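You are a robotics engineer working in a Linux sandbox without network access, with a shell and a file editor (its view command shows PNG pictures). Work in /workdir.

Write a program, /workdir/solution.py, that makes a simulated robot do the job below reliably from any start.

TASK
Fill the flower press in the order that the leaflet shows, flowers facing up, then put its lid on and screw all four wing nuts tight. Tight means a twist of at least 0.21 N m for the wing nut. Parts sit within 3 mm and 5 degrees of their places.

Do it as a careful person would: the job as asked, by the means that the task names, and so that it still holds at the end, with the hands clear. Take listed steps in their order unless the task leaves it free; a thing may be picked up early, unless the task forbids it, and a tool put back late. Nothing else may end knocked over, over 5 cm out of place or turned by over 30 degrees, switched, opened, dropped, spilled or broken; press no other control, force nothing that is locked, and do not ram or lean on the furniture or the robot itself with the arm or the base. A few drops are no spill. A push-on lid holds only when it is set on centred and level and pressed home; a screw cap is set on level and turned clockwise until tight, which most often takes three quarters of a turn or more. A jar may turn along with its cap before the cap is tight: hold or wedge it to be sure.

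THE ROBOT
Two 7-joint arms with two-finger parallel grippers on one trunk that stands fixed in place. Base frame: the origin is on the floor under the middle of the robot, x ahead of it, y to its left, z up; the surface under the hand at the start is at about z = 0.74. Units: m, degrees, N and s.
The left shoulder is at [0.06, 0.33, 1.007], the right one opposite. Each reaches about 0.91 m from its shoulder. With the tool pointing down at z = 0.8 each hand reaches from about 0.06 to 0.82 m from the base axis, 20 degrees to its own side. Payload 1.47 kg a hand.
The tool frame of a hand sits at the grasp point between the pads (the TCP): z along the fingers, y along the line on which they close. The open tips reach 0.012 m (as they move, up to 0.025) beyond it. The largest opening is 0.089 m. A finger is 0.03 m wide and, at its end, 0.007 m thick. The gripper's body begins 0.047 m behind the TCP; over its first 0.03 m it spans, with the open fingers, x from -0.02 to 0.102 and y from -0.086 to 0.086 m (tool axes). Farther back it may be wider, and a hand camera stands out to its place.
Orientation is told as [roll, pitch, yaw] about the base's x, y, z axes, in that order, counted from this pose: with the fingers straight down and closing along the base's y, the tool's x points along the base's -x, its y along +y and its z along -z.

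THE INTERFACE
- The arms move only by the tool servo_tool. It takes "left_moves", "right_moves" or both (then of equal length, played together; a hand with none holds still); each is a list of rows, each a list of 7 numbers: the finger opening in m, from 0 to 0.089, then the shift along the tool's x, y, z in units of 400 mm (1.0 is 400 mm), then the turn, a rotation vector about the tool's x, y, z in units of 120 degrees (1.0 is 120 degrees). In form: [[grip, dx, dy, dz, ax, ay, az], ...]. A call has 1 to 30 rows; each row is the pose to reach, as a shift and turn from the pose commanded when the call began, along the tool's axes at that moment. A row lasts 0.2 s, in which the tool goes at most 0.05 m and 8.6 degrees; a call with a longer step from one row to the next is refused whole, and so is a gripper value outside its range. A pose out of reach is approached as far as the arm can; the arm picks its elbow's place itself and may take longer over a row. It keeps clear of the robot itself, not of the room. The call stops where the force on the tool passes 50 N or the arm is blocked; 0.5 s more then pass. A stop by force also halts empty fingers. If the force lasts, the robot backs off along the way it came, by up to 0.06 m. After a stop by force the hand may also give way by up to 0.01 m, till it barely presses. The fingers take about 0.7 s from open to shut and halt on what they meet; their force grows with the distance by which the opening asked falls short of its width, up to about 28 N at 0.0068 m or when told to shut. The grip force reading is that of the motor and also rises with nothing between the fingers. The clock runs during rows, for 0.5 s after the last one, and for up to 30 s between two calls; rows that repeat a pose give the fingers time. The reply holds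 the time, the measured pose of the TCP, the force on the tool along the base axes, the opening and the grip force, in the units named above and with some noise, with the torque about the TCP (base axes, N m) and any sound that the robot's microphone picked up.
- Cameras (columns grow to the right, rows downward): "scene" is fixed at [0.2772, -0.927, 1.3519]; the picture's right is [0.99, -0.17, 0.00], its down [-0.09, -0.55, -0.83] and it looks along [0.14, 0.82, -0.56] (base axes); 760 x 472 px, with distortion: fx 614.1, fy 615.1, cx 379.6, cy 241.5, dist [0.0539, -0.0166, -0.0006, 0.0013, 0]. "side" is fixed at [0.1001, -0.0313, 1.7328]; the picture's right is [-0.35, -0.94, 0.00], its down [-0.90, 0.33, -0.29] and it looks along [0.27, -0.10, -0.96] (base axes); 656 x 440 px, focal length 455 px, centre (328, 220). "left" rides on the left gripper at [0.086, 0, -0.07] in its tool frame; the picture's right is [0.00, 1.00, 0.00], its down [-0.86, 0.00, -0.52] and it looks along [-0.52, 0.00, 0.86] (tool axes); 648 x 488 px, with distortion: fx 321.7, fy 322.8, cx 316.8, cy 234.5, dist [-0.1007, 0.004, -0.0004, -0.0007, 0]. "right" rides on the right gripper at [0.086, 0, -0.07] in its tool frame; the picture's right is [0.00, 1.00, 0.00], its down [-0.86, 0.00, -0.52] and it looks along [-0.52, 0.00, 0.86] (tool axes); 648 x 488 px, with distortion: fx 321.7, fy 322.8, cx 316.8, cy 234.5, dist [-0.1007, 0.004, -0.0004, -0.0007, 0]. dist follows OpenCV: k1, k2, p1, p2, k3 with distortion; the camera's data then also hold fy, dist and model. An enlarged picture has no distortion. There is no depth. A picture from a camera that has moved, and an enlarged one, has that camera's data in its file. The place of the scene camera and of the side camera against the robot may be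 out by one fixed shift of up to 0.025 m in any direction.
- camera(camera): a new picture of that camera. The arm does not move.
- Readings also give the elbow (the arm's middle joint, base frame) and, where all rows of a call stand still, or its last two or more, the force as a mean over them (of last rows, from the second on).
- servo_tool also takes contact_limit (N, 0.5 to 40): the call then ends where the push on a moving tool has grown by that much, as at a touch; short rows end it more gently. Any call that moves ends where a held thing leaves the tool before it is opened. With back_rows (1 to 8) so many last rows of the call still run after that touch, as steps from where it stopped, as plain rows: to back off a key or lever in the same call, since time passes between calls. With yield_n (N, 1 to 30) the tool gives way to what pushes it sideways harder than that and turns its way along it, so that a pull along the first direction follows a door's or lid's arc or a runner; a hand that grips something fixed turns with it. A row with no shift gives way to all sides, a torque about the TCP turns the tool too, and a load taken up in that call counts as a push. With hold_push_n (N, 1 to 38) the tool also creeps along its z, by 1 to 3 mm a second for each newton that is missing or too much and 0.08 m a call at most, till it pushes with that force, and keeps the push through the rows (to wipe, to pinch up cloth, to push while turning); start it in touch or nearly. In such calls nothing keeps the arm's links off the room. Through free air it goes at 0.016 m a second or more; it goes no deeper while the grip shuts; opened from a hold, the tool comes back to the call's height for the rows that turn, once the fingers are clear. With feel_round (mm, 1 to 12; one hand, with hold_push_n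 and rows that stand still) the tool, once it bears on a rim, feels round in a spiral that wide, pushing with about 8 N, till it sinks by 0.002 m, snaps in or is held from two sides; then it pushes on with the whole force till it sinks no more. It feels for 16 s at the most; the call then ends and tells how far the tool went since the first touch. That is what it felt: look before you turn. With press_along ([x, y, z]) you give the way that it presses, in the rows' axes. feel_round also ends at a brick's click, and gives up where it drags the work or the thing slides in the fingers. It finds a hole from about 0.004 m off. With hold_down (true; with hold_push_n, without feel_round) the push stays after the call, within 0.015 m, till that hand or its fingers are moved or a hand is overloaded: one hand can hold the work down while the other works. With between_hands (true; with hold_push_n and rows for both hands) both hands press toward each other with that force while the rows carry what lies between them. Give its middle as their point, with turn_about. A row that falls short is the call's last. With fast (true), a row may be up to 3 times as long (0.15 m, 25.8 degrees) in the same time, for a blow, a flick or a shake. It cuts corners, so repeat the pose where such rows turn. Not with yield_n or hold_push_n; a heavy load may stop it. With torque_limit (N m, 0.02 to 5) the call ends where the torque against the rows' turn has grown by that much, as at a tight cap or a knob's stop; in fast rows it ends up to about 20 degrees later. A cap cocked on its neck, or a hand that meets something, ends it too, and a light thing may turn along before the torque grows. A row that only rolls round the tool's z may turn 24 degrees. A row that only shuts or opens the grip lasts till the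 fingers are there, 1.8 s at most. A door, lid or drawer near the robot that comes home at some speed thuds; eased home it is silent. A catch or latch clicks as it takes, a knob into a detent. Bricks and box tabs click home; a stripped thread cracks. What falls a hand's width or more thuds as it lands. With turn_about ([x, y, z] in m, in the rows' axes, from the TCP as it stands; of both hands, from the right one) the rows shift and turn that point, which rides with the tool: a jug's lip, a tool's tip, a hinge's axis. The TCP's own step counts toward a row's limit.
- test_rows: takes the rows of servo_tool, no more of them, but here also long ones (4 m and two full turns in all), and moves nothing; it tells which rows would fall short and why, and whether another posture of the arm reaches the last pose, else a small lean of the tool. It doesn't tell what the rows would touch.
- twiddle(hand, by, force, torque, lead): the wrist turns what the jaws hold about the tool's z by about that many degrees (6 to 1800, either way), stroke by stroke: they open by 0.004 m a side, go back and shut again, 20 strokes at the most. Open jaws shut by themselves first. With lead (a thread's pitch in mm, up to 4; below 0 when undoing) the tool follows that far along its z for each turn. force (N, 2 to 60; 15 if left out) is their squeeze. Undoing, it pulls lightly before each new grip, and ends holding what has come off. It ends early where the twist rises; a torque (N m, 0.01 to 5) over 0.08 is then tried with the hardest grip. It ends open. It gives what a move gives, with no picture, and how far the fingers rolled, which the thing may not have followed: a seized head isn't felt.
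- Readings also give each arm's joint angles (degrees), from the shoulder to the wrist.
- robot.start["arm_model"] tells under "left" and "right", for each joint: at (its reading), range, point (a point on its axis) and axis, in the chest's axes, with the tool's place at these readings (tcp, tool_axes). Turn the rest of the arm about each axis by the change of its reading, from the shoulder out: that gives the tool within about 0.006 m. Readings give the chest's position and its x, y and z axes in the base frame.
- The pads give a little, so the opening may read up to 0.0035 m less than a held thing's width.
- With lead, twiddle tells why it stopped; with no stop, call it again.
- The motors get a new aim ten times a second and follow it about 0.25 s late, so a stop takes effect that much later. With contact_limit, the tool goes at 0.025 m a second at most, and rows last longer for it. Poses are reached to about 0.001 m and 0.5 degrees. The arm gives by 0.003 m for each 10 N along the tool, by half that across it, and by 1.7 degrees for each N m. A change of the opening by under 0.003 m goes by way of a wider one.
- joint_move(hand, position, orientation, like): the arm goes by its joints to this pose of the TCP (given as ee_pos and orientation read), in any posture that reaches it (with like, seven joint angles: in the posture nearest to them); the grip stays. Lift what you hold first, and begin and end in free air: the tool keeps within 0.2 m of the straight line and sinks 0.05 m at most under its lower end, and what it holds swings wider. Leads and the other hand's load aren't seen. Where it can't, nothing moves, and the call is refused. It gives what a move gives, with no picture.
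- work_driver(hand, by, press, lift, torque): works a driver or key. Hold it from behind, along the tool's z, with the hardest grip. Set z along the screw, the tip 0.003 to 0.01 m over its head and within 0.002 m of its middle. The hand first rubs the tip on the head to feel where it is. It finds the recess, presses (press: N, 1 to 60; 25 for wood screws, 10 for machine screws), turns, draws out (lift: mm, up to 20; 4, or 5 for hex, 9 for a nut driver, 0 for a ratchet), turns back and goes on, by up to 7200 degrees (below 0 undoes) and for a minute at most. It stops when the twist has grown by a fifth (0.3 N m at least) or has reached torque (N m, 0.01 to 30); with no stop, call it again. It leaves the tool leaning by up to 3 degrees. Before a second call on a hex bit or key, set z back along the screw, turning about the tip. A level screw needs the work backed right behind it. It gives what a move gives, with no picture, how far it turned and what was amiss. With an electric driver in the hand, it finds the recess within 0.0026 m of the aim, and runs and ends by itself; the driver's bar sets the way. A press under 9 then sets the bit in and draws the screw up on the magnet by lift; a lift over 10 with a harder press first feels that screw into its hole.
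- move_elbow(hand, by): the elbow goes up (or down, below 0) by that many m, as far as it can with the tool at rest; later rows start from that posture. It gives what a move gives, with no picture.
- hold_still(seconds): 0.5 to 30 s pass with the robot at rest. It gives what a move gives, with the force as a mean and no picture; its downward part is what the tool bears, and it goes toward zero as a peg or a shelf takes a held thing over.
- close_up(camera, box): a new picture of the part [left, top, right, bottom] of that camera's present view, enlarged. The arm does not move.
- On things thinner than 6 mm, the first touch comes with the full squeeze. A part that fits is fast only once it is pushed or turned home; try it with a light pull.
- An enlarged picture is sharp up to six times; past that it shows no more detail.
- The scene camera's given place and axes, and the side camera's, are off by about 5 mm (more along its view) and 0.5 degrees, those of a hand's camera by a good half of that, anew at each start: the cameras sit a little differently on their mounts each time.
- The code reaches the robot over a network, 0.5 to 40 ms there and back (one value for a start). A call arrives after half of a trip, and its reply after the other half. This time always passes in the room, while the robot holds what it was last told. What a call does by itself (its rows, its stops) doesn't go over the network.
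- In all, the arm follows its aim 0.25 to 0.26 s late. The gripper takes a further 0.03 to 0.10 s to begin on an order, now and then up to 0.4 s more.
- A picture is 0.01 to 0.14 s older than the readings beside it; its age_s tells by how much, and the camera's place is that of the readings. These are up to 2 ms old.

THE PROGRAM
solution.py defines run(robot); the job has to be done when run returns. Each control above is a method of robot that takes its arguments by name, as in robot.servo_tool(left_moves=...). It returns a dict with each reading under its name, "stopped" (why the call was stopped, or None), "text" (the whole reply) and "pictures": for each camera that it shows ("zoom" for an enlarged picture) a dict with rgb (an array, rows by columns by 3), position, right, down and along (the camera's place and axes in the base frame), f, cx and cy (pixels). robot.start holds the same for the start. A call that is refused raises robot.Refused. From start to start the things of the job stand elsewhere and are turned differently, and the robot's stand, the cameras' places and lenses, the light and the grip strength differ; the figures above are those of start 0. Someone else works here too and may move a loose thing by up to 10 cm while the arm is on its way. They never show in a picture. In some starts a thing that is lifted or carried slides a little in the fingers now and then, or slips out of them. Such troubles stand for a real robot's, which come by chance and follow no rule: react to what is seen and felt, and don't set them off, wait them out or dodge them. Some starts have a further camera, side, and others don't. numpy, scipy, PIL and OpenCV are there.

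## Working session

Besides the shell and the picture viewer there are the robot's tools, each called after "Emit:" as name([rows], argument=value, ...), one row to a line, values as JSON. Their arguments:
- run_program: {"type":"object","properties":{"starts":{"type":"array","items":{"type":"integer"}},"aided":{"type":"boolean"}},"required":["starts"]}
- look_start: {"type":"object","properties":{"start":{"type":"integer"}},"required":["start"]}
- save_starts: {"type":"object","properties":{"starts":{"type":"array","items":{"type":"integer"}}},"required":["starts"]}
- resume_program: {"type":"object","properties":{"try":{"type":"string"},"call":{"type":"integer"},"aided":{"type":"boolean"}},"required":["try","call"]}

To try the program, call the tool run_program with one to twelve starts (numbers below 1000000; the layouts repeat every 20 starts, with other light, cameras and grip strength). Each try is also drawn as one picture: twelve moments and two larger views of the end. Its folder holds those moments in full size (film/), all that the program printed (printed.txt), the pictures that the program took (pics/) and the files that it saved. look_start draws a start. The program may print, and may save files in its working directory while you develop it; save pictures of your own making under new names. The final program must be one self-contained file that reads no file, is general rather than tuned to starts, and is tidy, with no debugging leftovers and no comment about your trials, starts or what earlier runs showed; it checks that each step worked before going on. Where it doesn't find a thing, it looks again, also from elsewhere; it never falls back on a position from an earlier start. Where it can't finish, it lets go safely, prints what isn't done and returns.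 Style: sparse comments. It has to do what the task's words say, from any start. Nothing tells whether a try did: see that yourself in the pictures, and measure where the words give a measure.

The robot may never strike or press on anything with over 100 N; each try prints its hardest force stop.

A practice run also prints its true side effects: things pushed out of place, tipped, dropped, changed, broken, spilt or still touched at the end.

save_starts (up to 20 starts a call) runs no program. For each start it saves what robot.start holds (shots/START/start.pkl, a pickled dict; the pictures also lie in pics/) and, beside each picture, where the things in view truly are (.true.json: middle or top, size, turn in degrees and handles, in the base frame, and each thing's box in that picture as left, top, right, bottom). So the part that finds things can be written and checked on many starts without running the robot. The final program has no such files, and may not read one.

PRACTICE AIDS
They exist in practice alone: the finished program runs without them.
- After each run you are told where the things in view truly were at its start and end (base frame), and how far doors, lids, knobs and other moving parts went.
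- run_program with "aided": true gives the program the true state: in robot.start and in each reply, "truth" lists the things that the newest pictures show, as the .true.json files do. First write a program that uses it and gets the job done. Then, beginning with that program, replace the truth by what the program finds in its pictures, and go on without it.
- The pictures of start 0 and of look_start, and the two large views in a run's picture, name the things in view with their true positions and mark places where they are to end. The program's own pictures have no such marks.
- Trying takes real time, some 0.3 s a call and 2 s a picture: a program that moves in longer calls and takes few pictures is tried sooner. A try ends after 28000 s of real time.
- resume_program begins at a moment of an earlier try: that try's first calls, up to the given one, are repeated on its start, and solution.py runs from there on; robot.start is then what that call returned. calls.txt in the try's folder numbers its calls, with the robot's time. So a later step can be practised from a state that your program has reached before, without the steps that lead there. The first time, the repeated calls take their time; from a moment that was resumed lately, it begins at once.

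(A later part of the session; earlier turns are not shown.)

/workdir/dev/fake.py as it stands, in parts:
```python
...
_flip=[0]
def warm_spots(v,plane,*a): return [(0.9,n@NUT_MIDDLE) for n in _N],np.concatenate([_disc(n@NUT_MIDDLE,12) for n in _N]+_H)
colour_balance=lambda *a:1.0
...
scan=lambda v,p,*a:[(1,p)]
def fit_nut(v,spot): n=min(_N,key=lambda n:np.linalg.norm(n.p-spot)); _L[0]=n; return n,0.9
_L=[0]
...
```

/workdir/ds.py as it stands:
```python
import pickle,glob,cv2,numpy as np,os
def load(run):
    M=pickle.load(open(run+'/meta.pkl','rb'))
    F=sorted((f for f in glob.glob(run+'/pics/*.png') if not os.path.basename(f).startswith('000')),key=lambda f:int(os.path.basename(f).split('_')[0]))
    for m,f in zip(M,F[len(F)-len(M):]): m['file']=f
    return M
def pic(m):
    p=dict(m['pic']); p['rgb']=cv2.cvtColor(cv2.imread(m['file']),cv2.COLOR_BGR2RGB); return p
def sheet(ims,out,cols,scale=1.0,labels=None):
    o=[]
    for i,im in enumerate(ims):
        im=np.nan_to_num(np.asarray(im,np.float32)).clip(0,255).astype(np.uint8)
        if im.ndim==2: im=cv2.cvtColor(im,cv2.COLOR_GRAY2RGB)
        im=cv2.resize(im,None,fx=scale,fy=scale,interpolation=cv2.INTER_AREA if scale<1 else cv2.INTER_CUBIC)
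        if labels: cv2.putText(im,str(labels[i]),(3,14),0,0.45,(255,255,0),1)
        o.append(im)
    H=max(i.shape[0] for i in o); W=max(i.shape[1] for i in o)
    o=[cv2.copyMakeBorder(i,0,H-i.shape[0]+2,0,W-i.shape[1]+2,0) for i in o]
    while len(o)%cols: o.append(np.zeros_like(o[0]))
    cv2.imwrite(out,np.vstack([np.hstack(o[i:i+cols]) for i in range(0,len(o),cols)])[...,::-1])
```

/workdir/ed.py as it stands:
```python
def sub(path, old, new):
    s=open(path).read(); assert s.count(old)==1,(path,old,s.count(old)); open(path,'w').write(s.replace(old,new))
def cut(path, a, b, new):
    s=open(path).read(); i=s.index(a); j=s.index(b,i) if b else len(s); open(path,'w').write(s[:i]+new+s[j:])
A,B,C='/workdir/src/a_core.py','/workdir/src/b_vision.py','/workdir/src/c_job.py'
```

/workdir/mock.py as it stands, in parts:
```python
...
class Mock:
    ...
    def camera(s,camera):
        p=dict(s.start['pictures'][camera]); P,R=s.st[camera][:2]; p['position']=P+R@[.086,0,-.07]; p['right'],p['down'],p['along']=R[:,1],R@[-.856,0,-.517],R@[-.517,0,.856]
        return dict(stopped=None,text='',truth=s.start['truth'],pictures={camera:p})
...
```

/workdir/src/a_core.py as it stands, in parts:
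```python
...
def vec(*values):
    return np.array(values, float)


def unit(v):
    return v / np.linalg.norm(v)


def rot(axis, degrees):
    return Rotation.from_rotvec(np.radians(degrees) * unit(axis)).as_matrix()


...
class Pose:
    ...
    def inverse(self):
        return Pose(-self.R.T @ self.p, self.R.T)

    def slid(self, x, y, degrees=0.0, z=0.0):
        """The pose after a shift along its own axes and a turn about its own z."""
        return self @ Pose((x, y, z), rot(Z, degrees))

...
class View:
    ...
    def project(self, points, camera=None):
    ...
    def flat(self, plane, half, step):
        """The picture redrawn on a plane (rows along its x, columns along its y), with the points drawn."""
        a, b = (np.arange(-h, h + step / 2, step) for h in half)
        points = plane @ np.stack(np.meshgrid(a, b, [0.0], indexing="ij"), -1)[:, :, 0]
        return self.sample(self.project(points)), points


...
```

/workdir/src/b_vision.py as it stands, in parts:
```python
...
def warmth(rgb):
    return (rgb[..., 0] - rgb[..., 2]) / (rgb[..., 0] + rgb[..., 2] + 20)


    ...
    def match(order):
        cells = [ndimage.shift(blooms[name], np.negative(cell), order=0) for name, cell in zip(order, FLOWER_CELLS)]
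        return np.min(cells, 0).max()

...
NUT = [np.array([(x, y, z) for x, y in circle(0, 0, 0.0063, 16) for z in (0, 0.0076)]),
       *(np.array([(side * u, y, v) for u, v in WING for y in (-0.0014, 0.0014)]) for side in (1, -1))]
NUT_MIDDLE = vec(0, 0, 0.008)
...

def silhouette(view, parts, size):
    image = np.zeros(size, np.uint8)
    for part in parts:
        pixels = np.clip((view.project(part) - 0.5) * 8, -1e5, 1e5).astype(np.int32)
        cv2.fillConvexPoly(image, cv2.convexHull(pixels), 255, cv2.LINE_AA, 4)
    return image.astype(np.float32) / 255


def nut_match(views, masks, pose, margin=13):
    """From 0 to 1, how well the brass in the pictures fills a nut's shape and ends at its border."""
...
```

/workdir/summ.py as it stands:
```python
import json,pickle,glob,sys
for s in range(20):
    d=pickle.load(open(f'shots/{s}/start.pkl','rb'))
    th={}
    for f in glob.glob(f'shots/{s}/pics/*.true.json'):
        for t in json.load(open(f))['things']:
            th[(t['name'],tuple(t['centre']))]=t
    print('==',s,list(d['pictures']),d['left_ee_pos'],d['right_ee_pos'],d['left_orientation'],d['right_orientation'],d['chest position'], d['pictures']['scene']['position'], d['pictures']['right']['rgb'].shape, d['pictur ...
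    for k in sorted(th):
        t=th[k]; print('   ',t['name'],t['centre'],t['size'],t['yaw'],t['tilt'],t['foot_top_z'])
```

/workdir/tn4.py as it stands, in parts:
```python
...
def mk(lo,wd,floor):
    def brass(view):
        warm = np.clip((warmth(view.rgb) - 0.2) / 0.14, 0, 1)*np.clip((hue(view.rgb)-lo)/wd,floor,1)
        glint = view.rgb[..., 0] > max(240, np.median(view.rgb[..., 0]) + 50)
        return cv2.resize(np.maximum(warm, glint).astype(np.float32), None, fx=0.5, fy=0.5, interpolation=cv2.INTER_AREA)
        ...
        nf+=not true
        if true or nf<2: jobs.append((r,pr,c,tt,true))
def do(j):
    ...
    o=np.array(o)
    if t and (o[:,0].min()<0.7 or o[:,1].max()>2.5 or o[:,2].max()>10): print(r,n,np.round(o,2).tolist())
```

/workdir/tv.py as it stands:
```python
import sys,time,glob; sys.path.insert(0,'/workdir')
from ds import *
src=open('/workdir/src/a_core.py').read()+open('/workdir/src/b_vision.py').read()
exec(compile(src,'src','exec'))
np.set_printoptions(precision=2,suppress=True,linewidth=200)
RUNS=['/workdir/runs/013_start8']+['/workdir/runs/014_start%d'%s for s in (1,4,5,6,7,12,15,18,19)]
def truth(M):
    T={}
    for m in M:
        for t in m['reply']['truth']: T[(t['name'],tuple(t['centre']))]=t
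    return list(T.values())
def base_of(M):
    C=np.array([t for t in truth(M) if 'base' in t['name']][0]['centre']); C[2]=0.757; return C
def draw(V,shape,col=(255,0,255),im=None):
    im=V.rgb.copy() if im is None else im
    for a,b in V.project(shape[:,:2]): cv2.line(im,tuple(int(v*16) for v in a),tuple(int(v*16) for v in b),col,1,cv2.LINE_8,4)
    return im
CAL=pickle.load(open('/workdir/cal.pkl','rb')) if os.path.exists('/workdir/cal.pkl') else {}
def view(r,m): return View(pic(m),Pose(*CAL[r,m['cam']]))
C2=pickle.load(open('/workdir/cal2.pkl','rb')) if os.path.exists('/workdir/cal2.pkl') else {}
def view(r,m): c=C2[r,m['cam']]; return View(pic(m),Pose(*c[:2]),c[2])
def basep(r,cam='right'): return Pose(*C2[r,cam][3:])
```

View /workdir/v/a.png

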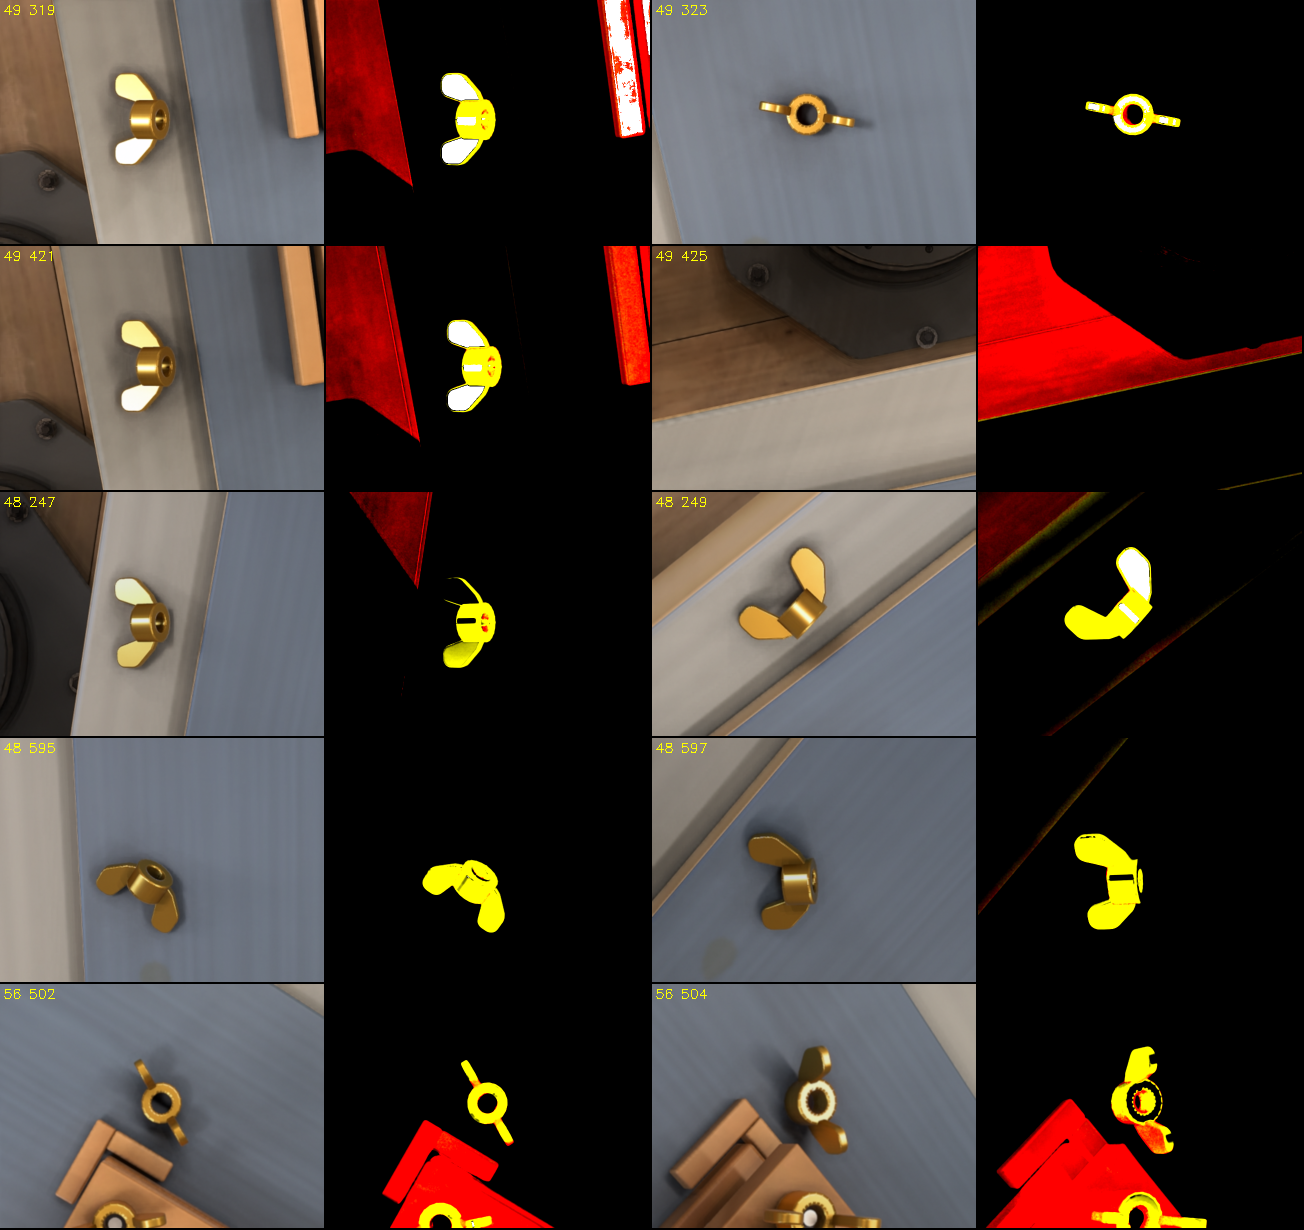

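```bash
cd /workdir && sed -n '/#5[0-9][0-9] /,$p' runs/021_start48/log.txt | grep -v "no nut is seen\|fit_nut.* 0\.[1-5][0-9]*)$" | cut -c1-220 | head -50; echo; sed -n '/add_lid/,$p' runs/021_start49/log.txt | grep  "TROUBLE\|REFUSED\|#.*reach\|body" | grep -v "no nut is seen" | cut -c1-330 | head -8
```

```text
     fly right t1066 [-26 -18  -2 119  -1  79 -57] err 1.3
     fly left t1077 [-26 -18  -2 119   0  79 -58] err 1.3
  #521 t1082 survey (0.02) -> None
   spots [[304, 85], [274, -2], [274, -175], [273, -358], [276, 182], [274, -251], [274, -295], [274, -220], [273, -528]]
   #526 t1090 fit_nut () -> (P(305.5,87.2,750.1|-93.5,-99.5,59.4) 0.7926)
  #526 t1090 see_nut (right [0.3043 0.0855 0.7535]) -> P(305.5,87.2,750.1|-93.5,-99.5,59.4)
   TRUTH nut 532,-82,790 y68 t0 | nut 298,85,745 y101 t119 | nut 426,-188,790 y-119 t0 | nut 532,-188,790 y-123 t0
TROUBLE in nut_plan a nut lies where no hand can take it q [-26 -18  -2 119   0  79 -58] [ 16 -23  52 147  16  31 -91]
TROUBLE in take_nut a nut lies where no hand can take it q [-26 -18  -2 119   0  79 -58] [ 16 -23  52 147  16  31 -91]
 #548 t1146 overhead (right) -> view
     fly right t1174 [-26 -18  -1 119  -1  79 -57] err 1.4
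     fly left t1184 [-26 -18  -1 119   0  79 -57] err 0.6
  #572 t1190 survey (0.1) -> None
   spots [[302, 85], [274, -159], [273, -342], [274, -279], [273, -370], [272, -589], [273, -461], [274, 171], [273, -501], [272, -550], [274, 201], [274, 240]]
   #576 t1196 fit_nut () -> (P(305.4,87.1,750.7|98.4,-84.5,-42.2) 0.9213)
  #576 t1196 see_nut (right [0.3022 0.0847 0.7535]) -> P(305.4,87.1,750.7|98.4,-84.5,-42.2)
   TRUTH nut 532,-82,790 y68 t0 | nut 298,85,745 y101 t119 | nut 426,-188,790 y-119 t0 | nut 532,-188,790 y-123 t0
  #576 t1196 nut_plan (P(305.4,87.1,750.7|98.4,-84.5,-42.2) False) -> (left P(285.5,83.0,765.5|179.1,18.3,0.0) 0.046 P(349.6,84.5,754.3|86.0,-29.6,-25.1))
     fly right t1209 [-26 -18  -2 119   0  79 -58] err 1.0
     settle 1 [-0.6  0.7 -0.4] [-42 -18  97 155  39  28  31] F [0.5 0.  0.7]
   HELD put_nut yaw -78 tilt 124: nut -1,0,0 y101 t112
  #588 t1222 stopped in row 11 (left hand): the force on the tool changed 
  #590 t1224 put_nut (left P(20.8,0.0,14.3|-43.8,-43.8,82.1) P(349.6,84.5,754.3|86.0,-29.6,-25.1) 0.046) -> [0.3451 0.0779 0.7543]
     fly left t1231 [-27 -18  -1 119   0  79 -58] err 0.8
   #597 t1237 fit_nut () -> (P(345.4,78.1,759.3|-37.9,-133.7,73.2) 0.8579)
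  #597 t1237 see_nut (right [0.3451 0.0779 0.7543]) -> P(345.4,78.1,759.3|-37.9,-133.7,73.2)
   TRUTH nut 532,-82,790 y68 t0 | nut 341,72,753 y144 t119 | nut 426,-188,790 y-119 t0 | nut 532,-188,790 y-123 t0
TROUBLE in nut_plan a nut lies where no hand can take it q [-27 -18  -1 119   0  79 -58] [ 15 -19  47 147   7  26 -78]
TROUBLE in take_nut a nut lies where no hand can take it q [-27 -18  -1 119   0  79 -58] [ 15 -19  47 147   7  26 -78]
END t1307 real 2141 calls 629

  #320 t656  ['right hand out of reach, approached as far as the arm can: row 5 (row 5: the arm would meet the other arm; short by 0.006 m and 3.0 degrees)']
TROUBLE in see_nut the right arm did not get through: out of reach q [-24 -18  -3 119  -1  79 -57] [ 56  -3  19 138 -33  20   1]
TROUBLE in take_nut the right arm did not get through: out of reach q [-24 -18  -3 119  -1  79 -57] [ 56  -3  19 138 -33  20   1]
  #363 t775  ["right hand out of reach, approached as far as the arm can: row 8 (row 8: the arm would meet the robot's body; short by 0.022 m and 4.0 degrees)"]
TROUBLE in see_nut the right arm did not get through: out of reach q [-24 -18  -3 119  -1  79 -57] [  -2 -102   12  178   24   94 -128]
TROUBLE in take_nut the right arm did not get through: out of reach q [-24 -18  -3 119  -1  79 -57] [  -2 -102   12  178   24   94 -128]
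  #365 t778  ["right hand out of reach, approached as far as the arm can: row 1 (row 1: the arm would meet the robot's body; short by 0.04 m and 7.0 degrees)"]
TROUBLE in see_nut the right arm did not get through: out of reach q [-24 -18  -3 119  -1  79 -57] [  -2 -102   12  178   24   94 -128]
```

```bash
cd /workdir
python3 - <<'EOF'
from ed import *
cut(B,'def brass(view)','def silhouette','''def yellowness(rgb):
    return (rgb[..., 1] - rgb[..., 2]) / (np.abs(rgb[..., 0] - rgb[..., 2]) + 5)


def brass(view):
    rgb = view.rgb
    metal = np.clip((warmth(rgb) - 0.2) / 0.14, 0, 1) * np.clip((yellowness(rgb) - 0.43) / 0.07, 0, 1)
    bright = rgb[..., 1] - np.median(rgb[..., 1])
    glint = ((rgb[..., 1] > 235) & (bright > 40)) | ((yellowness(rgb) > 0.72) & (warmth(rgb) > 0.05) & (bright > 25))
    return cv2.resize(np.maximum(metal, glint), None, fx=0.5, fy=0.5, interpolation=cv2.INTER_AREA)


''')
cut(B,'def warm_spots',None,'''def brass_spots(view, plane, half):
    """Small lone patches of brass on a plane as (score, point), and all points of brass or wood."""
    image, points = view.flat(plane, half, 0.001)
    image = np.nan_to_num(image)
    warm = np.clip((warmth(image) - 0.1) / 0.2, 0, 1)
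    metal = (warm * np.clip((yellowness(image) - 0.46) / 0.08, 0, 1)).astype(np.float32)
    distance = np.hypot(*np.mgrid[-24:25, -24:25])
    core, ring = (mask / mask.sum() for mask in (distance < 7.5, (distance > 17) & (distance < 24)))
    score = cv2.filter2D(metal, -1, core - 1.5 * ring, borderType=cv2.BORDER_CONSTANT)
    peaks = (score == ndimage.maximum_filter(score, 25)) & (score > 0.25)
    return list(zip(score[peaks], points[peaks])), points[::2, ::2][warm[::2, ::2] > 0.9]
''')
EOF
cat > tn.py <<'EOF'
from tv import *
tr=[];fa=[]
for r in sorted({k[0] for k in C2}):
    M=load(r); o=[]
    L=[m for m in M if m['tag'] in ('survey',) and m['key']!='zoom' and m['cam'] in('left','right') and ('018' in r or '021' in r or '017' in r)]
    for i,m in enumerate(L[:9]):
        v=view(r,m); b=basep(r,m['cam']); y=(0.28,0,-0.28)[i%3]
        if '021' not in r: y=(0.2,-0.2)[i%2]
        T=truth(M[:M.index(m)+1]); N=np.array([t['centre'] for t in m['reply']['truth'] if 'nut' in t['name']]+[[0,0,0]])
        H=np.array([t['centre'] for t in T if t['tilt']>80 and 'nut' not in t['name'] and t['centre'][2]<0.812])
        area=b.slid(-0.022,y,z=-0.003)
        S=brass_spots(v,area,(0.175,0.18))[0]
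        hold=lambda p:(np.abs(H[:,:2]-p[:2])<(0.013,0.028)).all(1).any()
        for a,p in S:
            d=np.linalg.norm(N[:,:2]-p[:2],axis=1); press=np.abs(p-b.p)[:2].max()<0.082
            if d.min()<0.014+0.01*press: tr.append((a,press))
            else: fa.append((a,'hold' if hold(p) else 'press' if press else 'other',r[-2:],m['n'],np.round((p-b.p)[:2]*1000)))
        for n in N[:-1]:
            if (np.abs((area.inverse()@n)[:2])<(0.175,0.17)).all() and n[2]<0.77 and not any(np.linalg.norm((p-n)[:2])<0.014 for a,p in S): print('MISS',r[-2:],m['n'],n-b.p, v.project(n))
print('true loose',np.sort([a for a,p in tr if not p])[:12],len(tr)); print('true on press',np.sort([a for a,p in tr if p]))
for k in ('hold','press','other'):
    F=sorted([f for f in fa if f[1]==k],key=lambda f:-f[0]); print(k,len(F),[('%.2f'%f[0],f[2],f[3],f[4].tolist()) for f in F[:8]])
EOF
python3 tn.py
sed -i 's/^VAR=.*/VAR=[b0]/; s/if true or nf<2: jobs/if pr[1]["n"]-pr[0]["n"]==2 and (true or nf<2): jobs/' tn4.py; time python3 tn4.py
```

```text
true loose [0.27 0.31 0.36 0.37 0.4  0.42 0.51 0.54 0.55 0.57 0.58 0.61] 91
true on press [0.3  0.33 0.36 0.37 0.41 0.43 0.47 0.57 0.62 0.68 0.77 0.82 0.84 0.85 0.87 0.88 0.88 0.88 0.89 0.89 0.9  0.9  0.91 0.91 0.91 0.91 0.93 0.93 0.93]
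hold 68 [('0.81', '54', 517, [31.0, -168.0]), ('0.78', '54', 424, [32.0, -166.0]), ('0.77', '54', 424, [-118.0, -174.0]), ('0.68', '41', 275, [-41.0, -301.0]), ('0.65', '46', 247, [-38.0, -302.0]), ('0.59', '54', 517, [-121.0, -174.0]), ('0.59', '54', 244, [-39.0, -306.0]), ('0.58', '41', 266, [-43.0, 317.0])]
press 57 [('0.87', '33', 334, [74.0, 35.0]), ('0.86', '33', 308, [6.0, 27.0]), ('0.85', '33', 324, [6.0, 27.0]), ('0.84', '33', 228, [5.0, 27.0]), ('0.69', '33', 233, [6.0, -26.0]), ('0.68', '46', 244, [5.0, -51.0]), ('0.68', '46', 244, [5.0, 49.0]), ('0.66', '33', 329, [7.0, -26.0])]
other 0 []
50
true score min/p5/mean [0.56] [0.72] [0.78] err mean/max [0.96] [4.74] tilt [4.34] [58.28]
false max [0.36]
1_start48 489 [[0.56, 4.44, 20.06]]
1_start48 524 [[0.56, 4.74, 19.6]]
1_start48 595 [[0.8, 0.75, 58.28]]
real	1m37.166s
user	2m38.198s
sys	0m0.777s
```

```bash
cd /workdir && cat > t1.py <<'EOF'
from tv import *
ims=[];lab=[]
for r,n in (('48',489),('48',524),('48',595)):
    r='/workdir/runs/021_start'+r; M=load(r); S=[m for m in M if m['tag']=='see_nut']; i=[k for k,m in enumerate(S) if m['n']==n][0]
    Vs=[view(r,m) for m in S[i:i+2]]; V=Vs[0]
    ray=V.camera.R@np.append((np.array(V.rgb.shape[1::-1])/2-V.centre)/V.focal,1); c=V.camera.p+ray*(0.754-V.camera.p[2])/ray[2]
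    p,s=fit_nut(Vs,c); print(c*1000,p@NUT_MIDDLE*1000,np.degrees(np.arccos(p.R[2,2])),s)
    for v in Vs:
        im=v.rgb.copy()
        for part in NUT: cv2.polylines(im,[cv2.convexHull(v.project(p@part).astype(np.int32))],True,(255,0,255),2)
        ims+=[im,cv2.resize(brass(v),None,fx=2,fy=2)*255]; lab+=['%s %d'%(r[-2:],n),'']
sheet(ims,'v/a.png',4,0.5,lab)
EOF
python3 t1.py
```

```text
[307.3   91.01 754.  ] [300.58  88.61 746.92] 139.06490354925972 0.56225526
[305.93  90.74 754.  ] [300.79  88.83 746.16] 138.6047107288732 0.55983603
[347.69  82.66 754.  ] [341.11  72.74 751.58] 60.71963148802905 0.799508
```

View /workdir/v/a.png

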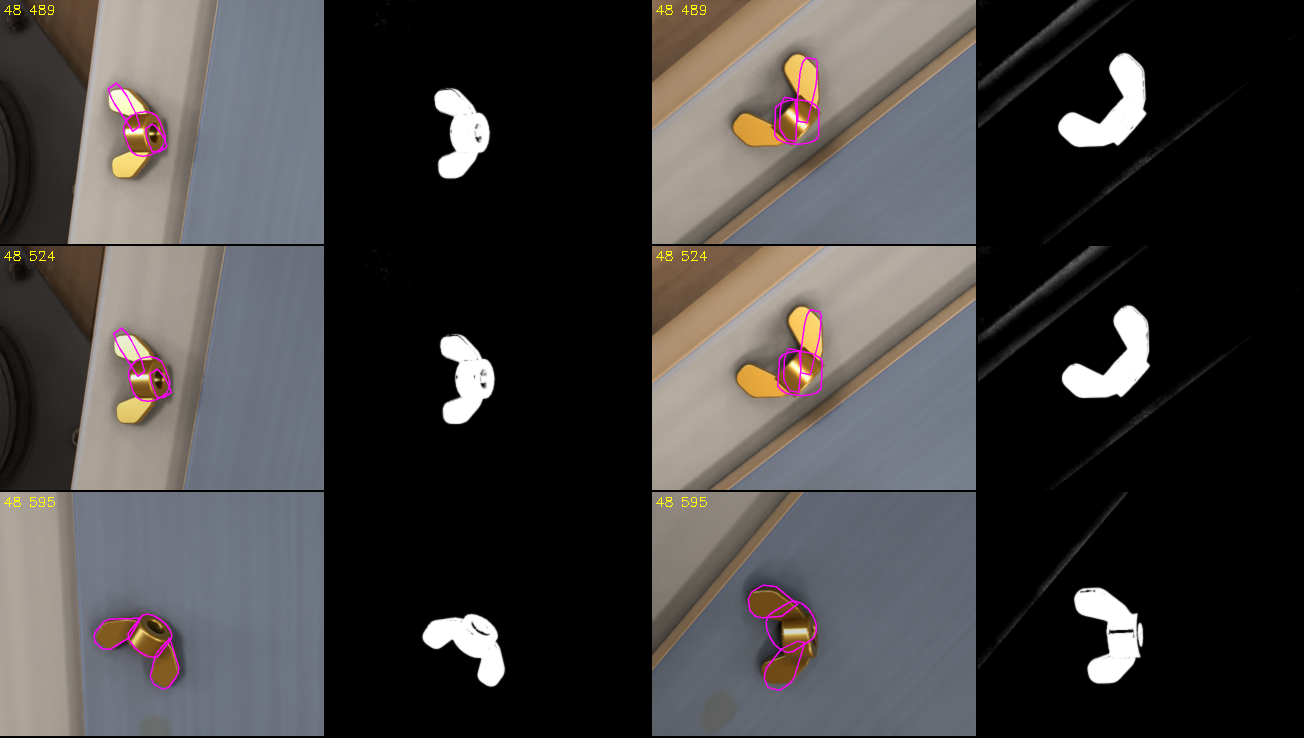

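```bash
cd /workdir && python3 - <<'EOF'
from ed import *
cut(B,'def fit_nut(','def brass_spots','''def blob_middle(views, masks, near):
    """The point where the patches of brass nearest to a point meet in these views."""
    crosses, sides = [], []
    for view, mask in zip(views, masks):
        solid = cv2.morphologyEx((mask > 0.5).astype(np.uint8), cv2.MORPH_CLOSE, np.ones((7, 7)))
        _, _, stats, centres = cv2.connectedComponentsWithStats(solid)
        pixels = 2 * centres[1:][stats[1:, cv2.CC_STAT_AREA] > 200] + 0.5
        if not len(pixels):
            return near
        pixel = pixels[np.linalg.norm(pixels - view.project(near), axis=1).argmin()]
        ray = unit(view.camera.R @ np.append((pixel - view.centre) / view.focal, 1))
        crosses.append(np.eye(3) - np.outer(ray, ray))
        sides.append(crosses[-1] @ view.camera.p)
    return np.linalg.solve(np.sum(crosses, 0), np.sum(sides, 0))


def fit_nut(views, near):
    """The pose of a nut (origin under the hub, x along the wings) that lies near this point, and the match."""
    def pose_of(d):
        R = rot(Z, 5 * d[3]) @ rot(X, 5 * d[4]) @ rot(Y, 5 * d[5])
        return Pose(middle + d[:3] / 1000 - R @ NUT_MIDDLE, R)

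    def improve(d, size, rounds):
        corners = d + size * np.vstack([np.zeros(6), np.eye(6)])
        fit = minimize(lambda d: -nut_match(views, masks, pose_of(d)), d, method="Nelder-Mead",
                       options={"initial_simplex": corners, "maxfev": rounds, "xatol": 0.05})
        return fit.fun, fit.x

    masks = [brass(view) for view in views]
    middle, results = blob_middle(views, masks, near), []
    for lean, span in ((0, 180), (90, 360), (119, 360)):
        guesses = [vec(0, 0, 0, yaw / 5, lean / 5, 0) for yaw in range(0, span, 10)]
        results.append(improve(max(guesses, key=lambda d: nut_match(views, masks, pose_of(d))), 1.5, 250))
    pose = pose_of(improve(min(results, key=lambda result: result[0])[1], 0.8, 400)[1])
    return pose, nut_match(views, masks, pose, 37)


''')
sub(B,"(score > 0.25)","(score > 0.2)")
EOF
sed -i 's/o\[:,2\].max()>10/o[:,2].max()>7/' tn4.py; time python3 tn4.py; python3 - <<'EOF'
import pickle,numpy as np
R=pickle.load(open('/tmp/R.pkl','rb')); print([(r,n,np.round(o[0],2).tolist()) for r,n,t,o in R if t and o[0][0]>0.84])
EOF
```

```text
50
true score min/p5/mean [0.62] [0.72] [0.8] err mean/max [0.87] [3.64] tilt [4.87] [106.62]
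false max [0.38]
1_start54 531 [[0.62, 3.64, 106.62]]
[('13_start8', 42, [0.94, 0.47, 0.9]), ('14_start7', 44, [0.84, 0.37, 3.43]), ('1_start48', 247, [0.91, 1.13, 3.86]), ('1_start48', 414, [0.92, 1.07, 4.13]), ('1_start48', 489, [0.93, 0.91, 3.53]), ('1_start48', 524, [0.93, 1.23, 4.02]), ('1_start48', 574, [0.93, 1.12, 4.54]), ('1_start48', 595, [0.88, 0.96, 2.7])]
real	0m55.867s
user	1m38.371s
sys	0m0.451s
```

```bash
cd /workdir && sed -i "s/for r,n in .*/for r,n in (('54',531),):/" t1.py && python3 t1.py && python3 - <<'EOF'
from tv import *
r='/workdir/runs/021_start54'; M=load(r); m=[m for m in M if m['tag']=='survey'][2]; v=view(r,m); b=basep(r)
im,pts=v.flat(b.slid(-0.15,-0.21,z=-0.003),(0.06,0.08),0.0005)
a=cv2.imread('v/a.png'); im=np.nan_to_num(im)[...,::-1].astype(np.uint8); c=np.zeros((im.shape[0],a.shape[1],3),np.uint8); c[:,:im.shape[1]]=im; cv2.imwrite('v/a.png',np.vstack([a,c]))
EOF
```

```text
[ 453.74 -341.16  754.  ] [ 441.31 -338.55  744.67] 106.61983664089028 0.6164572
```

View /workdir/v/a.png

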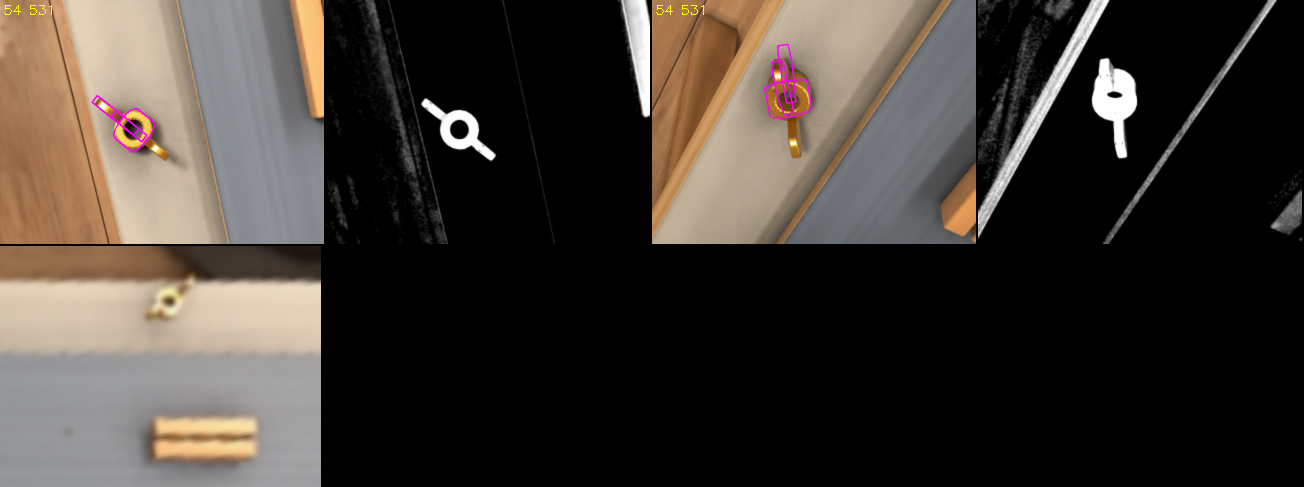

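```bash
cd /workdir && python3 - <<'EOF'
from ed import *
sub(B,"""        pixels = 2 * centres[1:][stats[1:, cv2.CC_STAT_AREA] > 200] + 0.5
""","""        longest, area = stats[:, 2:4].max(1), stats[:, 4]
        pixels = 2 * centres[(area > 200) & (area > 0.12 * longest ** 2) & (longest < 160)] + 0.5
""")
sub(B,"""    metal = (warm * np.clip((yellowness(image) - 0.46) / 0.08, 0, 1)).astype(np.float32)
""","""    glint = (yellowness(image) > 0.72) & (warmth(image) > 0.08)
    metal = np.maximum(warm * np.clip((yellowness(image) - 0.46) / 0.08, 0, 1), glint).astype(np.float32)
""")
EOF
python3 tn.py | cut -c1-400; python3 tn4.py
```

```text
true loose [0.27 0.31 0.36 0.43 0.5  0.59 0.6  0.62 0.64 0.67 0.68 0.68] 91
true on press [0.3  0.33 0.33 0.47 0.47 0.47 0.62 0.66 0.67 0.78 0.8  0.82 0.84 0.85 0.87 0.88 0.88 0.88 0.89 0.89 0.9  0.9  0.91 0.91 0.91 0.91 0.93 0.93 0.93]
hold 82 [('0.81', '54', 517, [31.0, -168.0]), ('0.78', '54', 424, [32.0, -166.0]), ('0.77', '54', 424, [-118.0, -174.0]), ('0.70', '54', 519, [33.0, -165.0]), ('0.68', '41', 275, [-41.0, -301.0]), ('0.65', '46', 247, [-38.0, -302.0]), ('0.62', '46', 247, [35.0, -160.0]), ('0.62', '46', 247, [35.0, -182.0])]
press 58 [('0.87', '33', 334, [74.0, 35.0]), ('0.86', '33', 308, [6.0, 27.0]), ('0.85', '33', 324, [6.0, 27.0]), ('0.84', '33', 228, [5.0, 27.0]), ('0.69', '33', 233, [6.0, -26.0]), ('0.68', '46', 244, [5.0, -51.0]), ('0.68', '46', 244, [5.0, 49.0]), ('0.66', '33', 329, [7.0, -26.0])]
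other 0 []
50
true score min/p5/mean [0.63] [0.72] [0.8] err mean/max [0.87] [3.88] tilt [5.05] [114.25]
false max [0.36]
8_start33 341 [[0.63, 3.88, 114.25]]
```

```bash
cd /workdir && sed -i "s/for r,n in .*/for r,n in (('018_start33',341),('021_start54',531)):/; s#runs/021_start'+r#runs/'+r#" t1.py && sed -i "s/p,s=fit_nut(Vs,c); print(c\*1000,/p,s=fit_nut(Vs,c); print(c*1000,blob_middle(Vs,[brass(v) for v in Vs],c)*1000,/" t1.py && python3 t1.py
```

```text
[ 416.39 -267.69  754.  ] [ 393.94 -275.03  744.79] [ 410.19 -270.79  743.99] 114.2485478927791 0.6260375
[ 453.74 -341.16  754.  ] [ 443.6  -341.2   747.59] [ 443.63 -341.35  748.6 ] 1.1357741289683803 0.7968041
```

View /workdir/v/a.png

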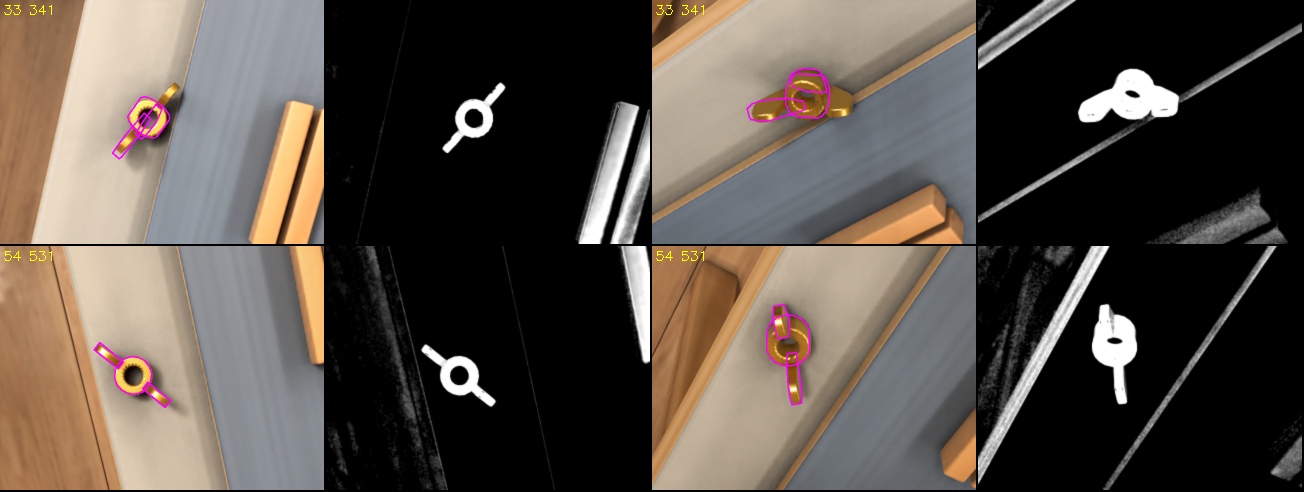

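```bash
cd /workdir && python3 - <<'EOF'
from ed import *
sub(B,"""        solid = cv2.morphologyEx((mask > 0.5).astype(np.uint8), cv2.MORPH_CLOSE, np.ones((7, 7)))
        _, _, stats, centres = cv2.connectedComponentsWithStats(solid)
""","""        solid = ndimage.binary_opening(ndimage.binary_closing(mask > 0.7, iterations=3), iterations=3)
        _, _, stats, centres = cv2.connectedComponentsWithStats(solid.astype(np.uint8))
""")
EOF
python3 tn4.py; python3 summ.py 2>/dev/null | head -5; python3 - <<'EOF'
import json,glob,numpy as np
for k in range(20):
    th={}
    for f in glob.glob(f'/workdir/shots/{k}/pics/*.true.json'):
        for t in json.load(open(f))['things']: th[(t['name'],tuple(t['centre']))]=t
    T=list(th.values()); b=np.array([t for t in T if 'base' in t['name']][0]['centre']); l=[t for t in T if 'lid' in t['name']][0]
    print(k,b[:2],'lid',np.round((l['centre']-b)[:2]*1000).astype(int),int(l['yaw']),'nuts',[tuple(np.round((t['centre']-b)[:2]*1000).astype(int).tolist())+((t['tilt'],) if t['tilt'] else ()) for t in T if 'nut' in t['name']])
EOF
```

```text
50
true score min/p5/mean [0.72] [0.73] [0.8] err mean/max [0.8] [1.52] tilt [2.52] [4.46]
false max [0.36]
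== 0 ['scene', 'right', 'left', 'side'] [0.416, 0.2028, 1.0732] [0.4084, -0.2179, 1.0834] [0.0, 0.0, 0.0] [0.0, 0.0, 0.0] [-0.0001, -0.0, 1.007] [ 0.2772 -0.927   1.3519] (488, 648, 3) 321.7
    corrugated card [0.36, 0.14, 0.808] [0.12, 0.12, 0.003] -90.0 90 [0.748, 0.868]
    corrugated card [0.435, 0.14, 0.808] [0.12, 0.12, 0.003] -90.0 90 [0.748, 0.868]
    corrugated card [0.51, 0.14, 0.808] [0.12, 0.12, 0.003] -90.0 90 [0.748, 0.868]
    fern blotter [0.439, -0.5, 0.808] [0.12, 0.12, 0.002] -90.0 91 [0.748, 0.868]
0 [ 0.48  -0.185] lid [ 20 168] -90 nuts [(4, -132), (125, 150), (-124, 237), (-61, -106)]
1 [ 0.63  -0.085] lid [ 20 168] -90 nuts [(-90, 393), (129, 177), (101, -66), (-115, 120)]
2 [ 0.53  -0.135] lid [ 20 168] -90 nuts [(-116, 232), (-184, -116), (-178, -194), (122, -151)]
3 [ 0.58  -0.235] lid [ 20 168] -90 nuts [(61, 319), (94, -151), (-96, -77), (103, 4)]
4 [ 0.58  -0.135] lid [-95 164] 82 nuts [(119, 278), (133, -64), (15, 159), (-155, -293)]
5 [ 0.43  -0.135] lid [ -8 167] 160 nuts [(-181, -15), (-18, -137), (103, -189), (7, -386)]
6 [ 0.53  -0.185] lid [-71 165] 20 nuts [(70, 259), (94, 25), (-171, -222, 11), (27, -279)]
7 [ 0.48  -0.035] lid [ 20 168] -90 nuts [(93, -32), (-121, 188), (-87, 125), (-174, 250, 90)]
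8 [ 0.48  -0.135] lid [ 20 168] -90 nuts [(-115, 125), (-182, 220, 119), (86, -137), (-7, -385)]
9 [ 0.43  -0.085] lid [ 20 168] -90 nuts [(-82, 103), (-178, 314, 119), (-110, 219), (-79, -242)]
10 [ 0.63  -0.185] lid [ 60 166] 99 nuts [(71, -117), (-73, -156), (-182, 80), (-65, -101)]
11 [ 0.63  -0.135] lid [ 20 168] -90 nuts [(-100, 87), (-54, -204), (-182, -96), (-153, 253)]
12 [ 0.53  -0.035] lid [ 20 168] -90 nuts [(-71, -96), (62, 275), (-131, -275), (-184, -183)]
13 [ 0.58  -0.085] lid [ 20 168] -90 nuts [(125, 132), (-94, -23), (-1, -196), (-169, -182)]
14 [ 0.63  -0.135] lid [ -9 173] 12 nuts [(94, 33), (127, 85), (-186, -206), (-168, 227)]
15 [ 0.53  -0.035] lid [ 20 168] -90 nuts [(-16, 301), (110, 61), (134, -164), (5, -257)]
16 [ 0.63  -0.135] lid [ 20 168] -90 nuts [(127, 42), (112, -79), (77, -219), (-135, 126)]
17 [ 0.48  -0.235] lid [ 20 168] -90 nuts [(-148, 353), (-87, 141), (-79, 203), (-148, -321)]
18 [ 0.58  -0.185] lid [ 20 168] -90 nuts [(-186, -122), (-155, -53), (-133, -281), (-133, 113)]
19 [ 0.58  -0.135] lid [-100  172] 77 nuts [(-13, -103), (-157, -195), (113, -144), (-185, -238)]
```

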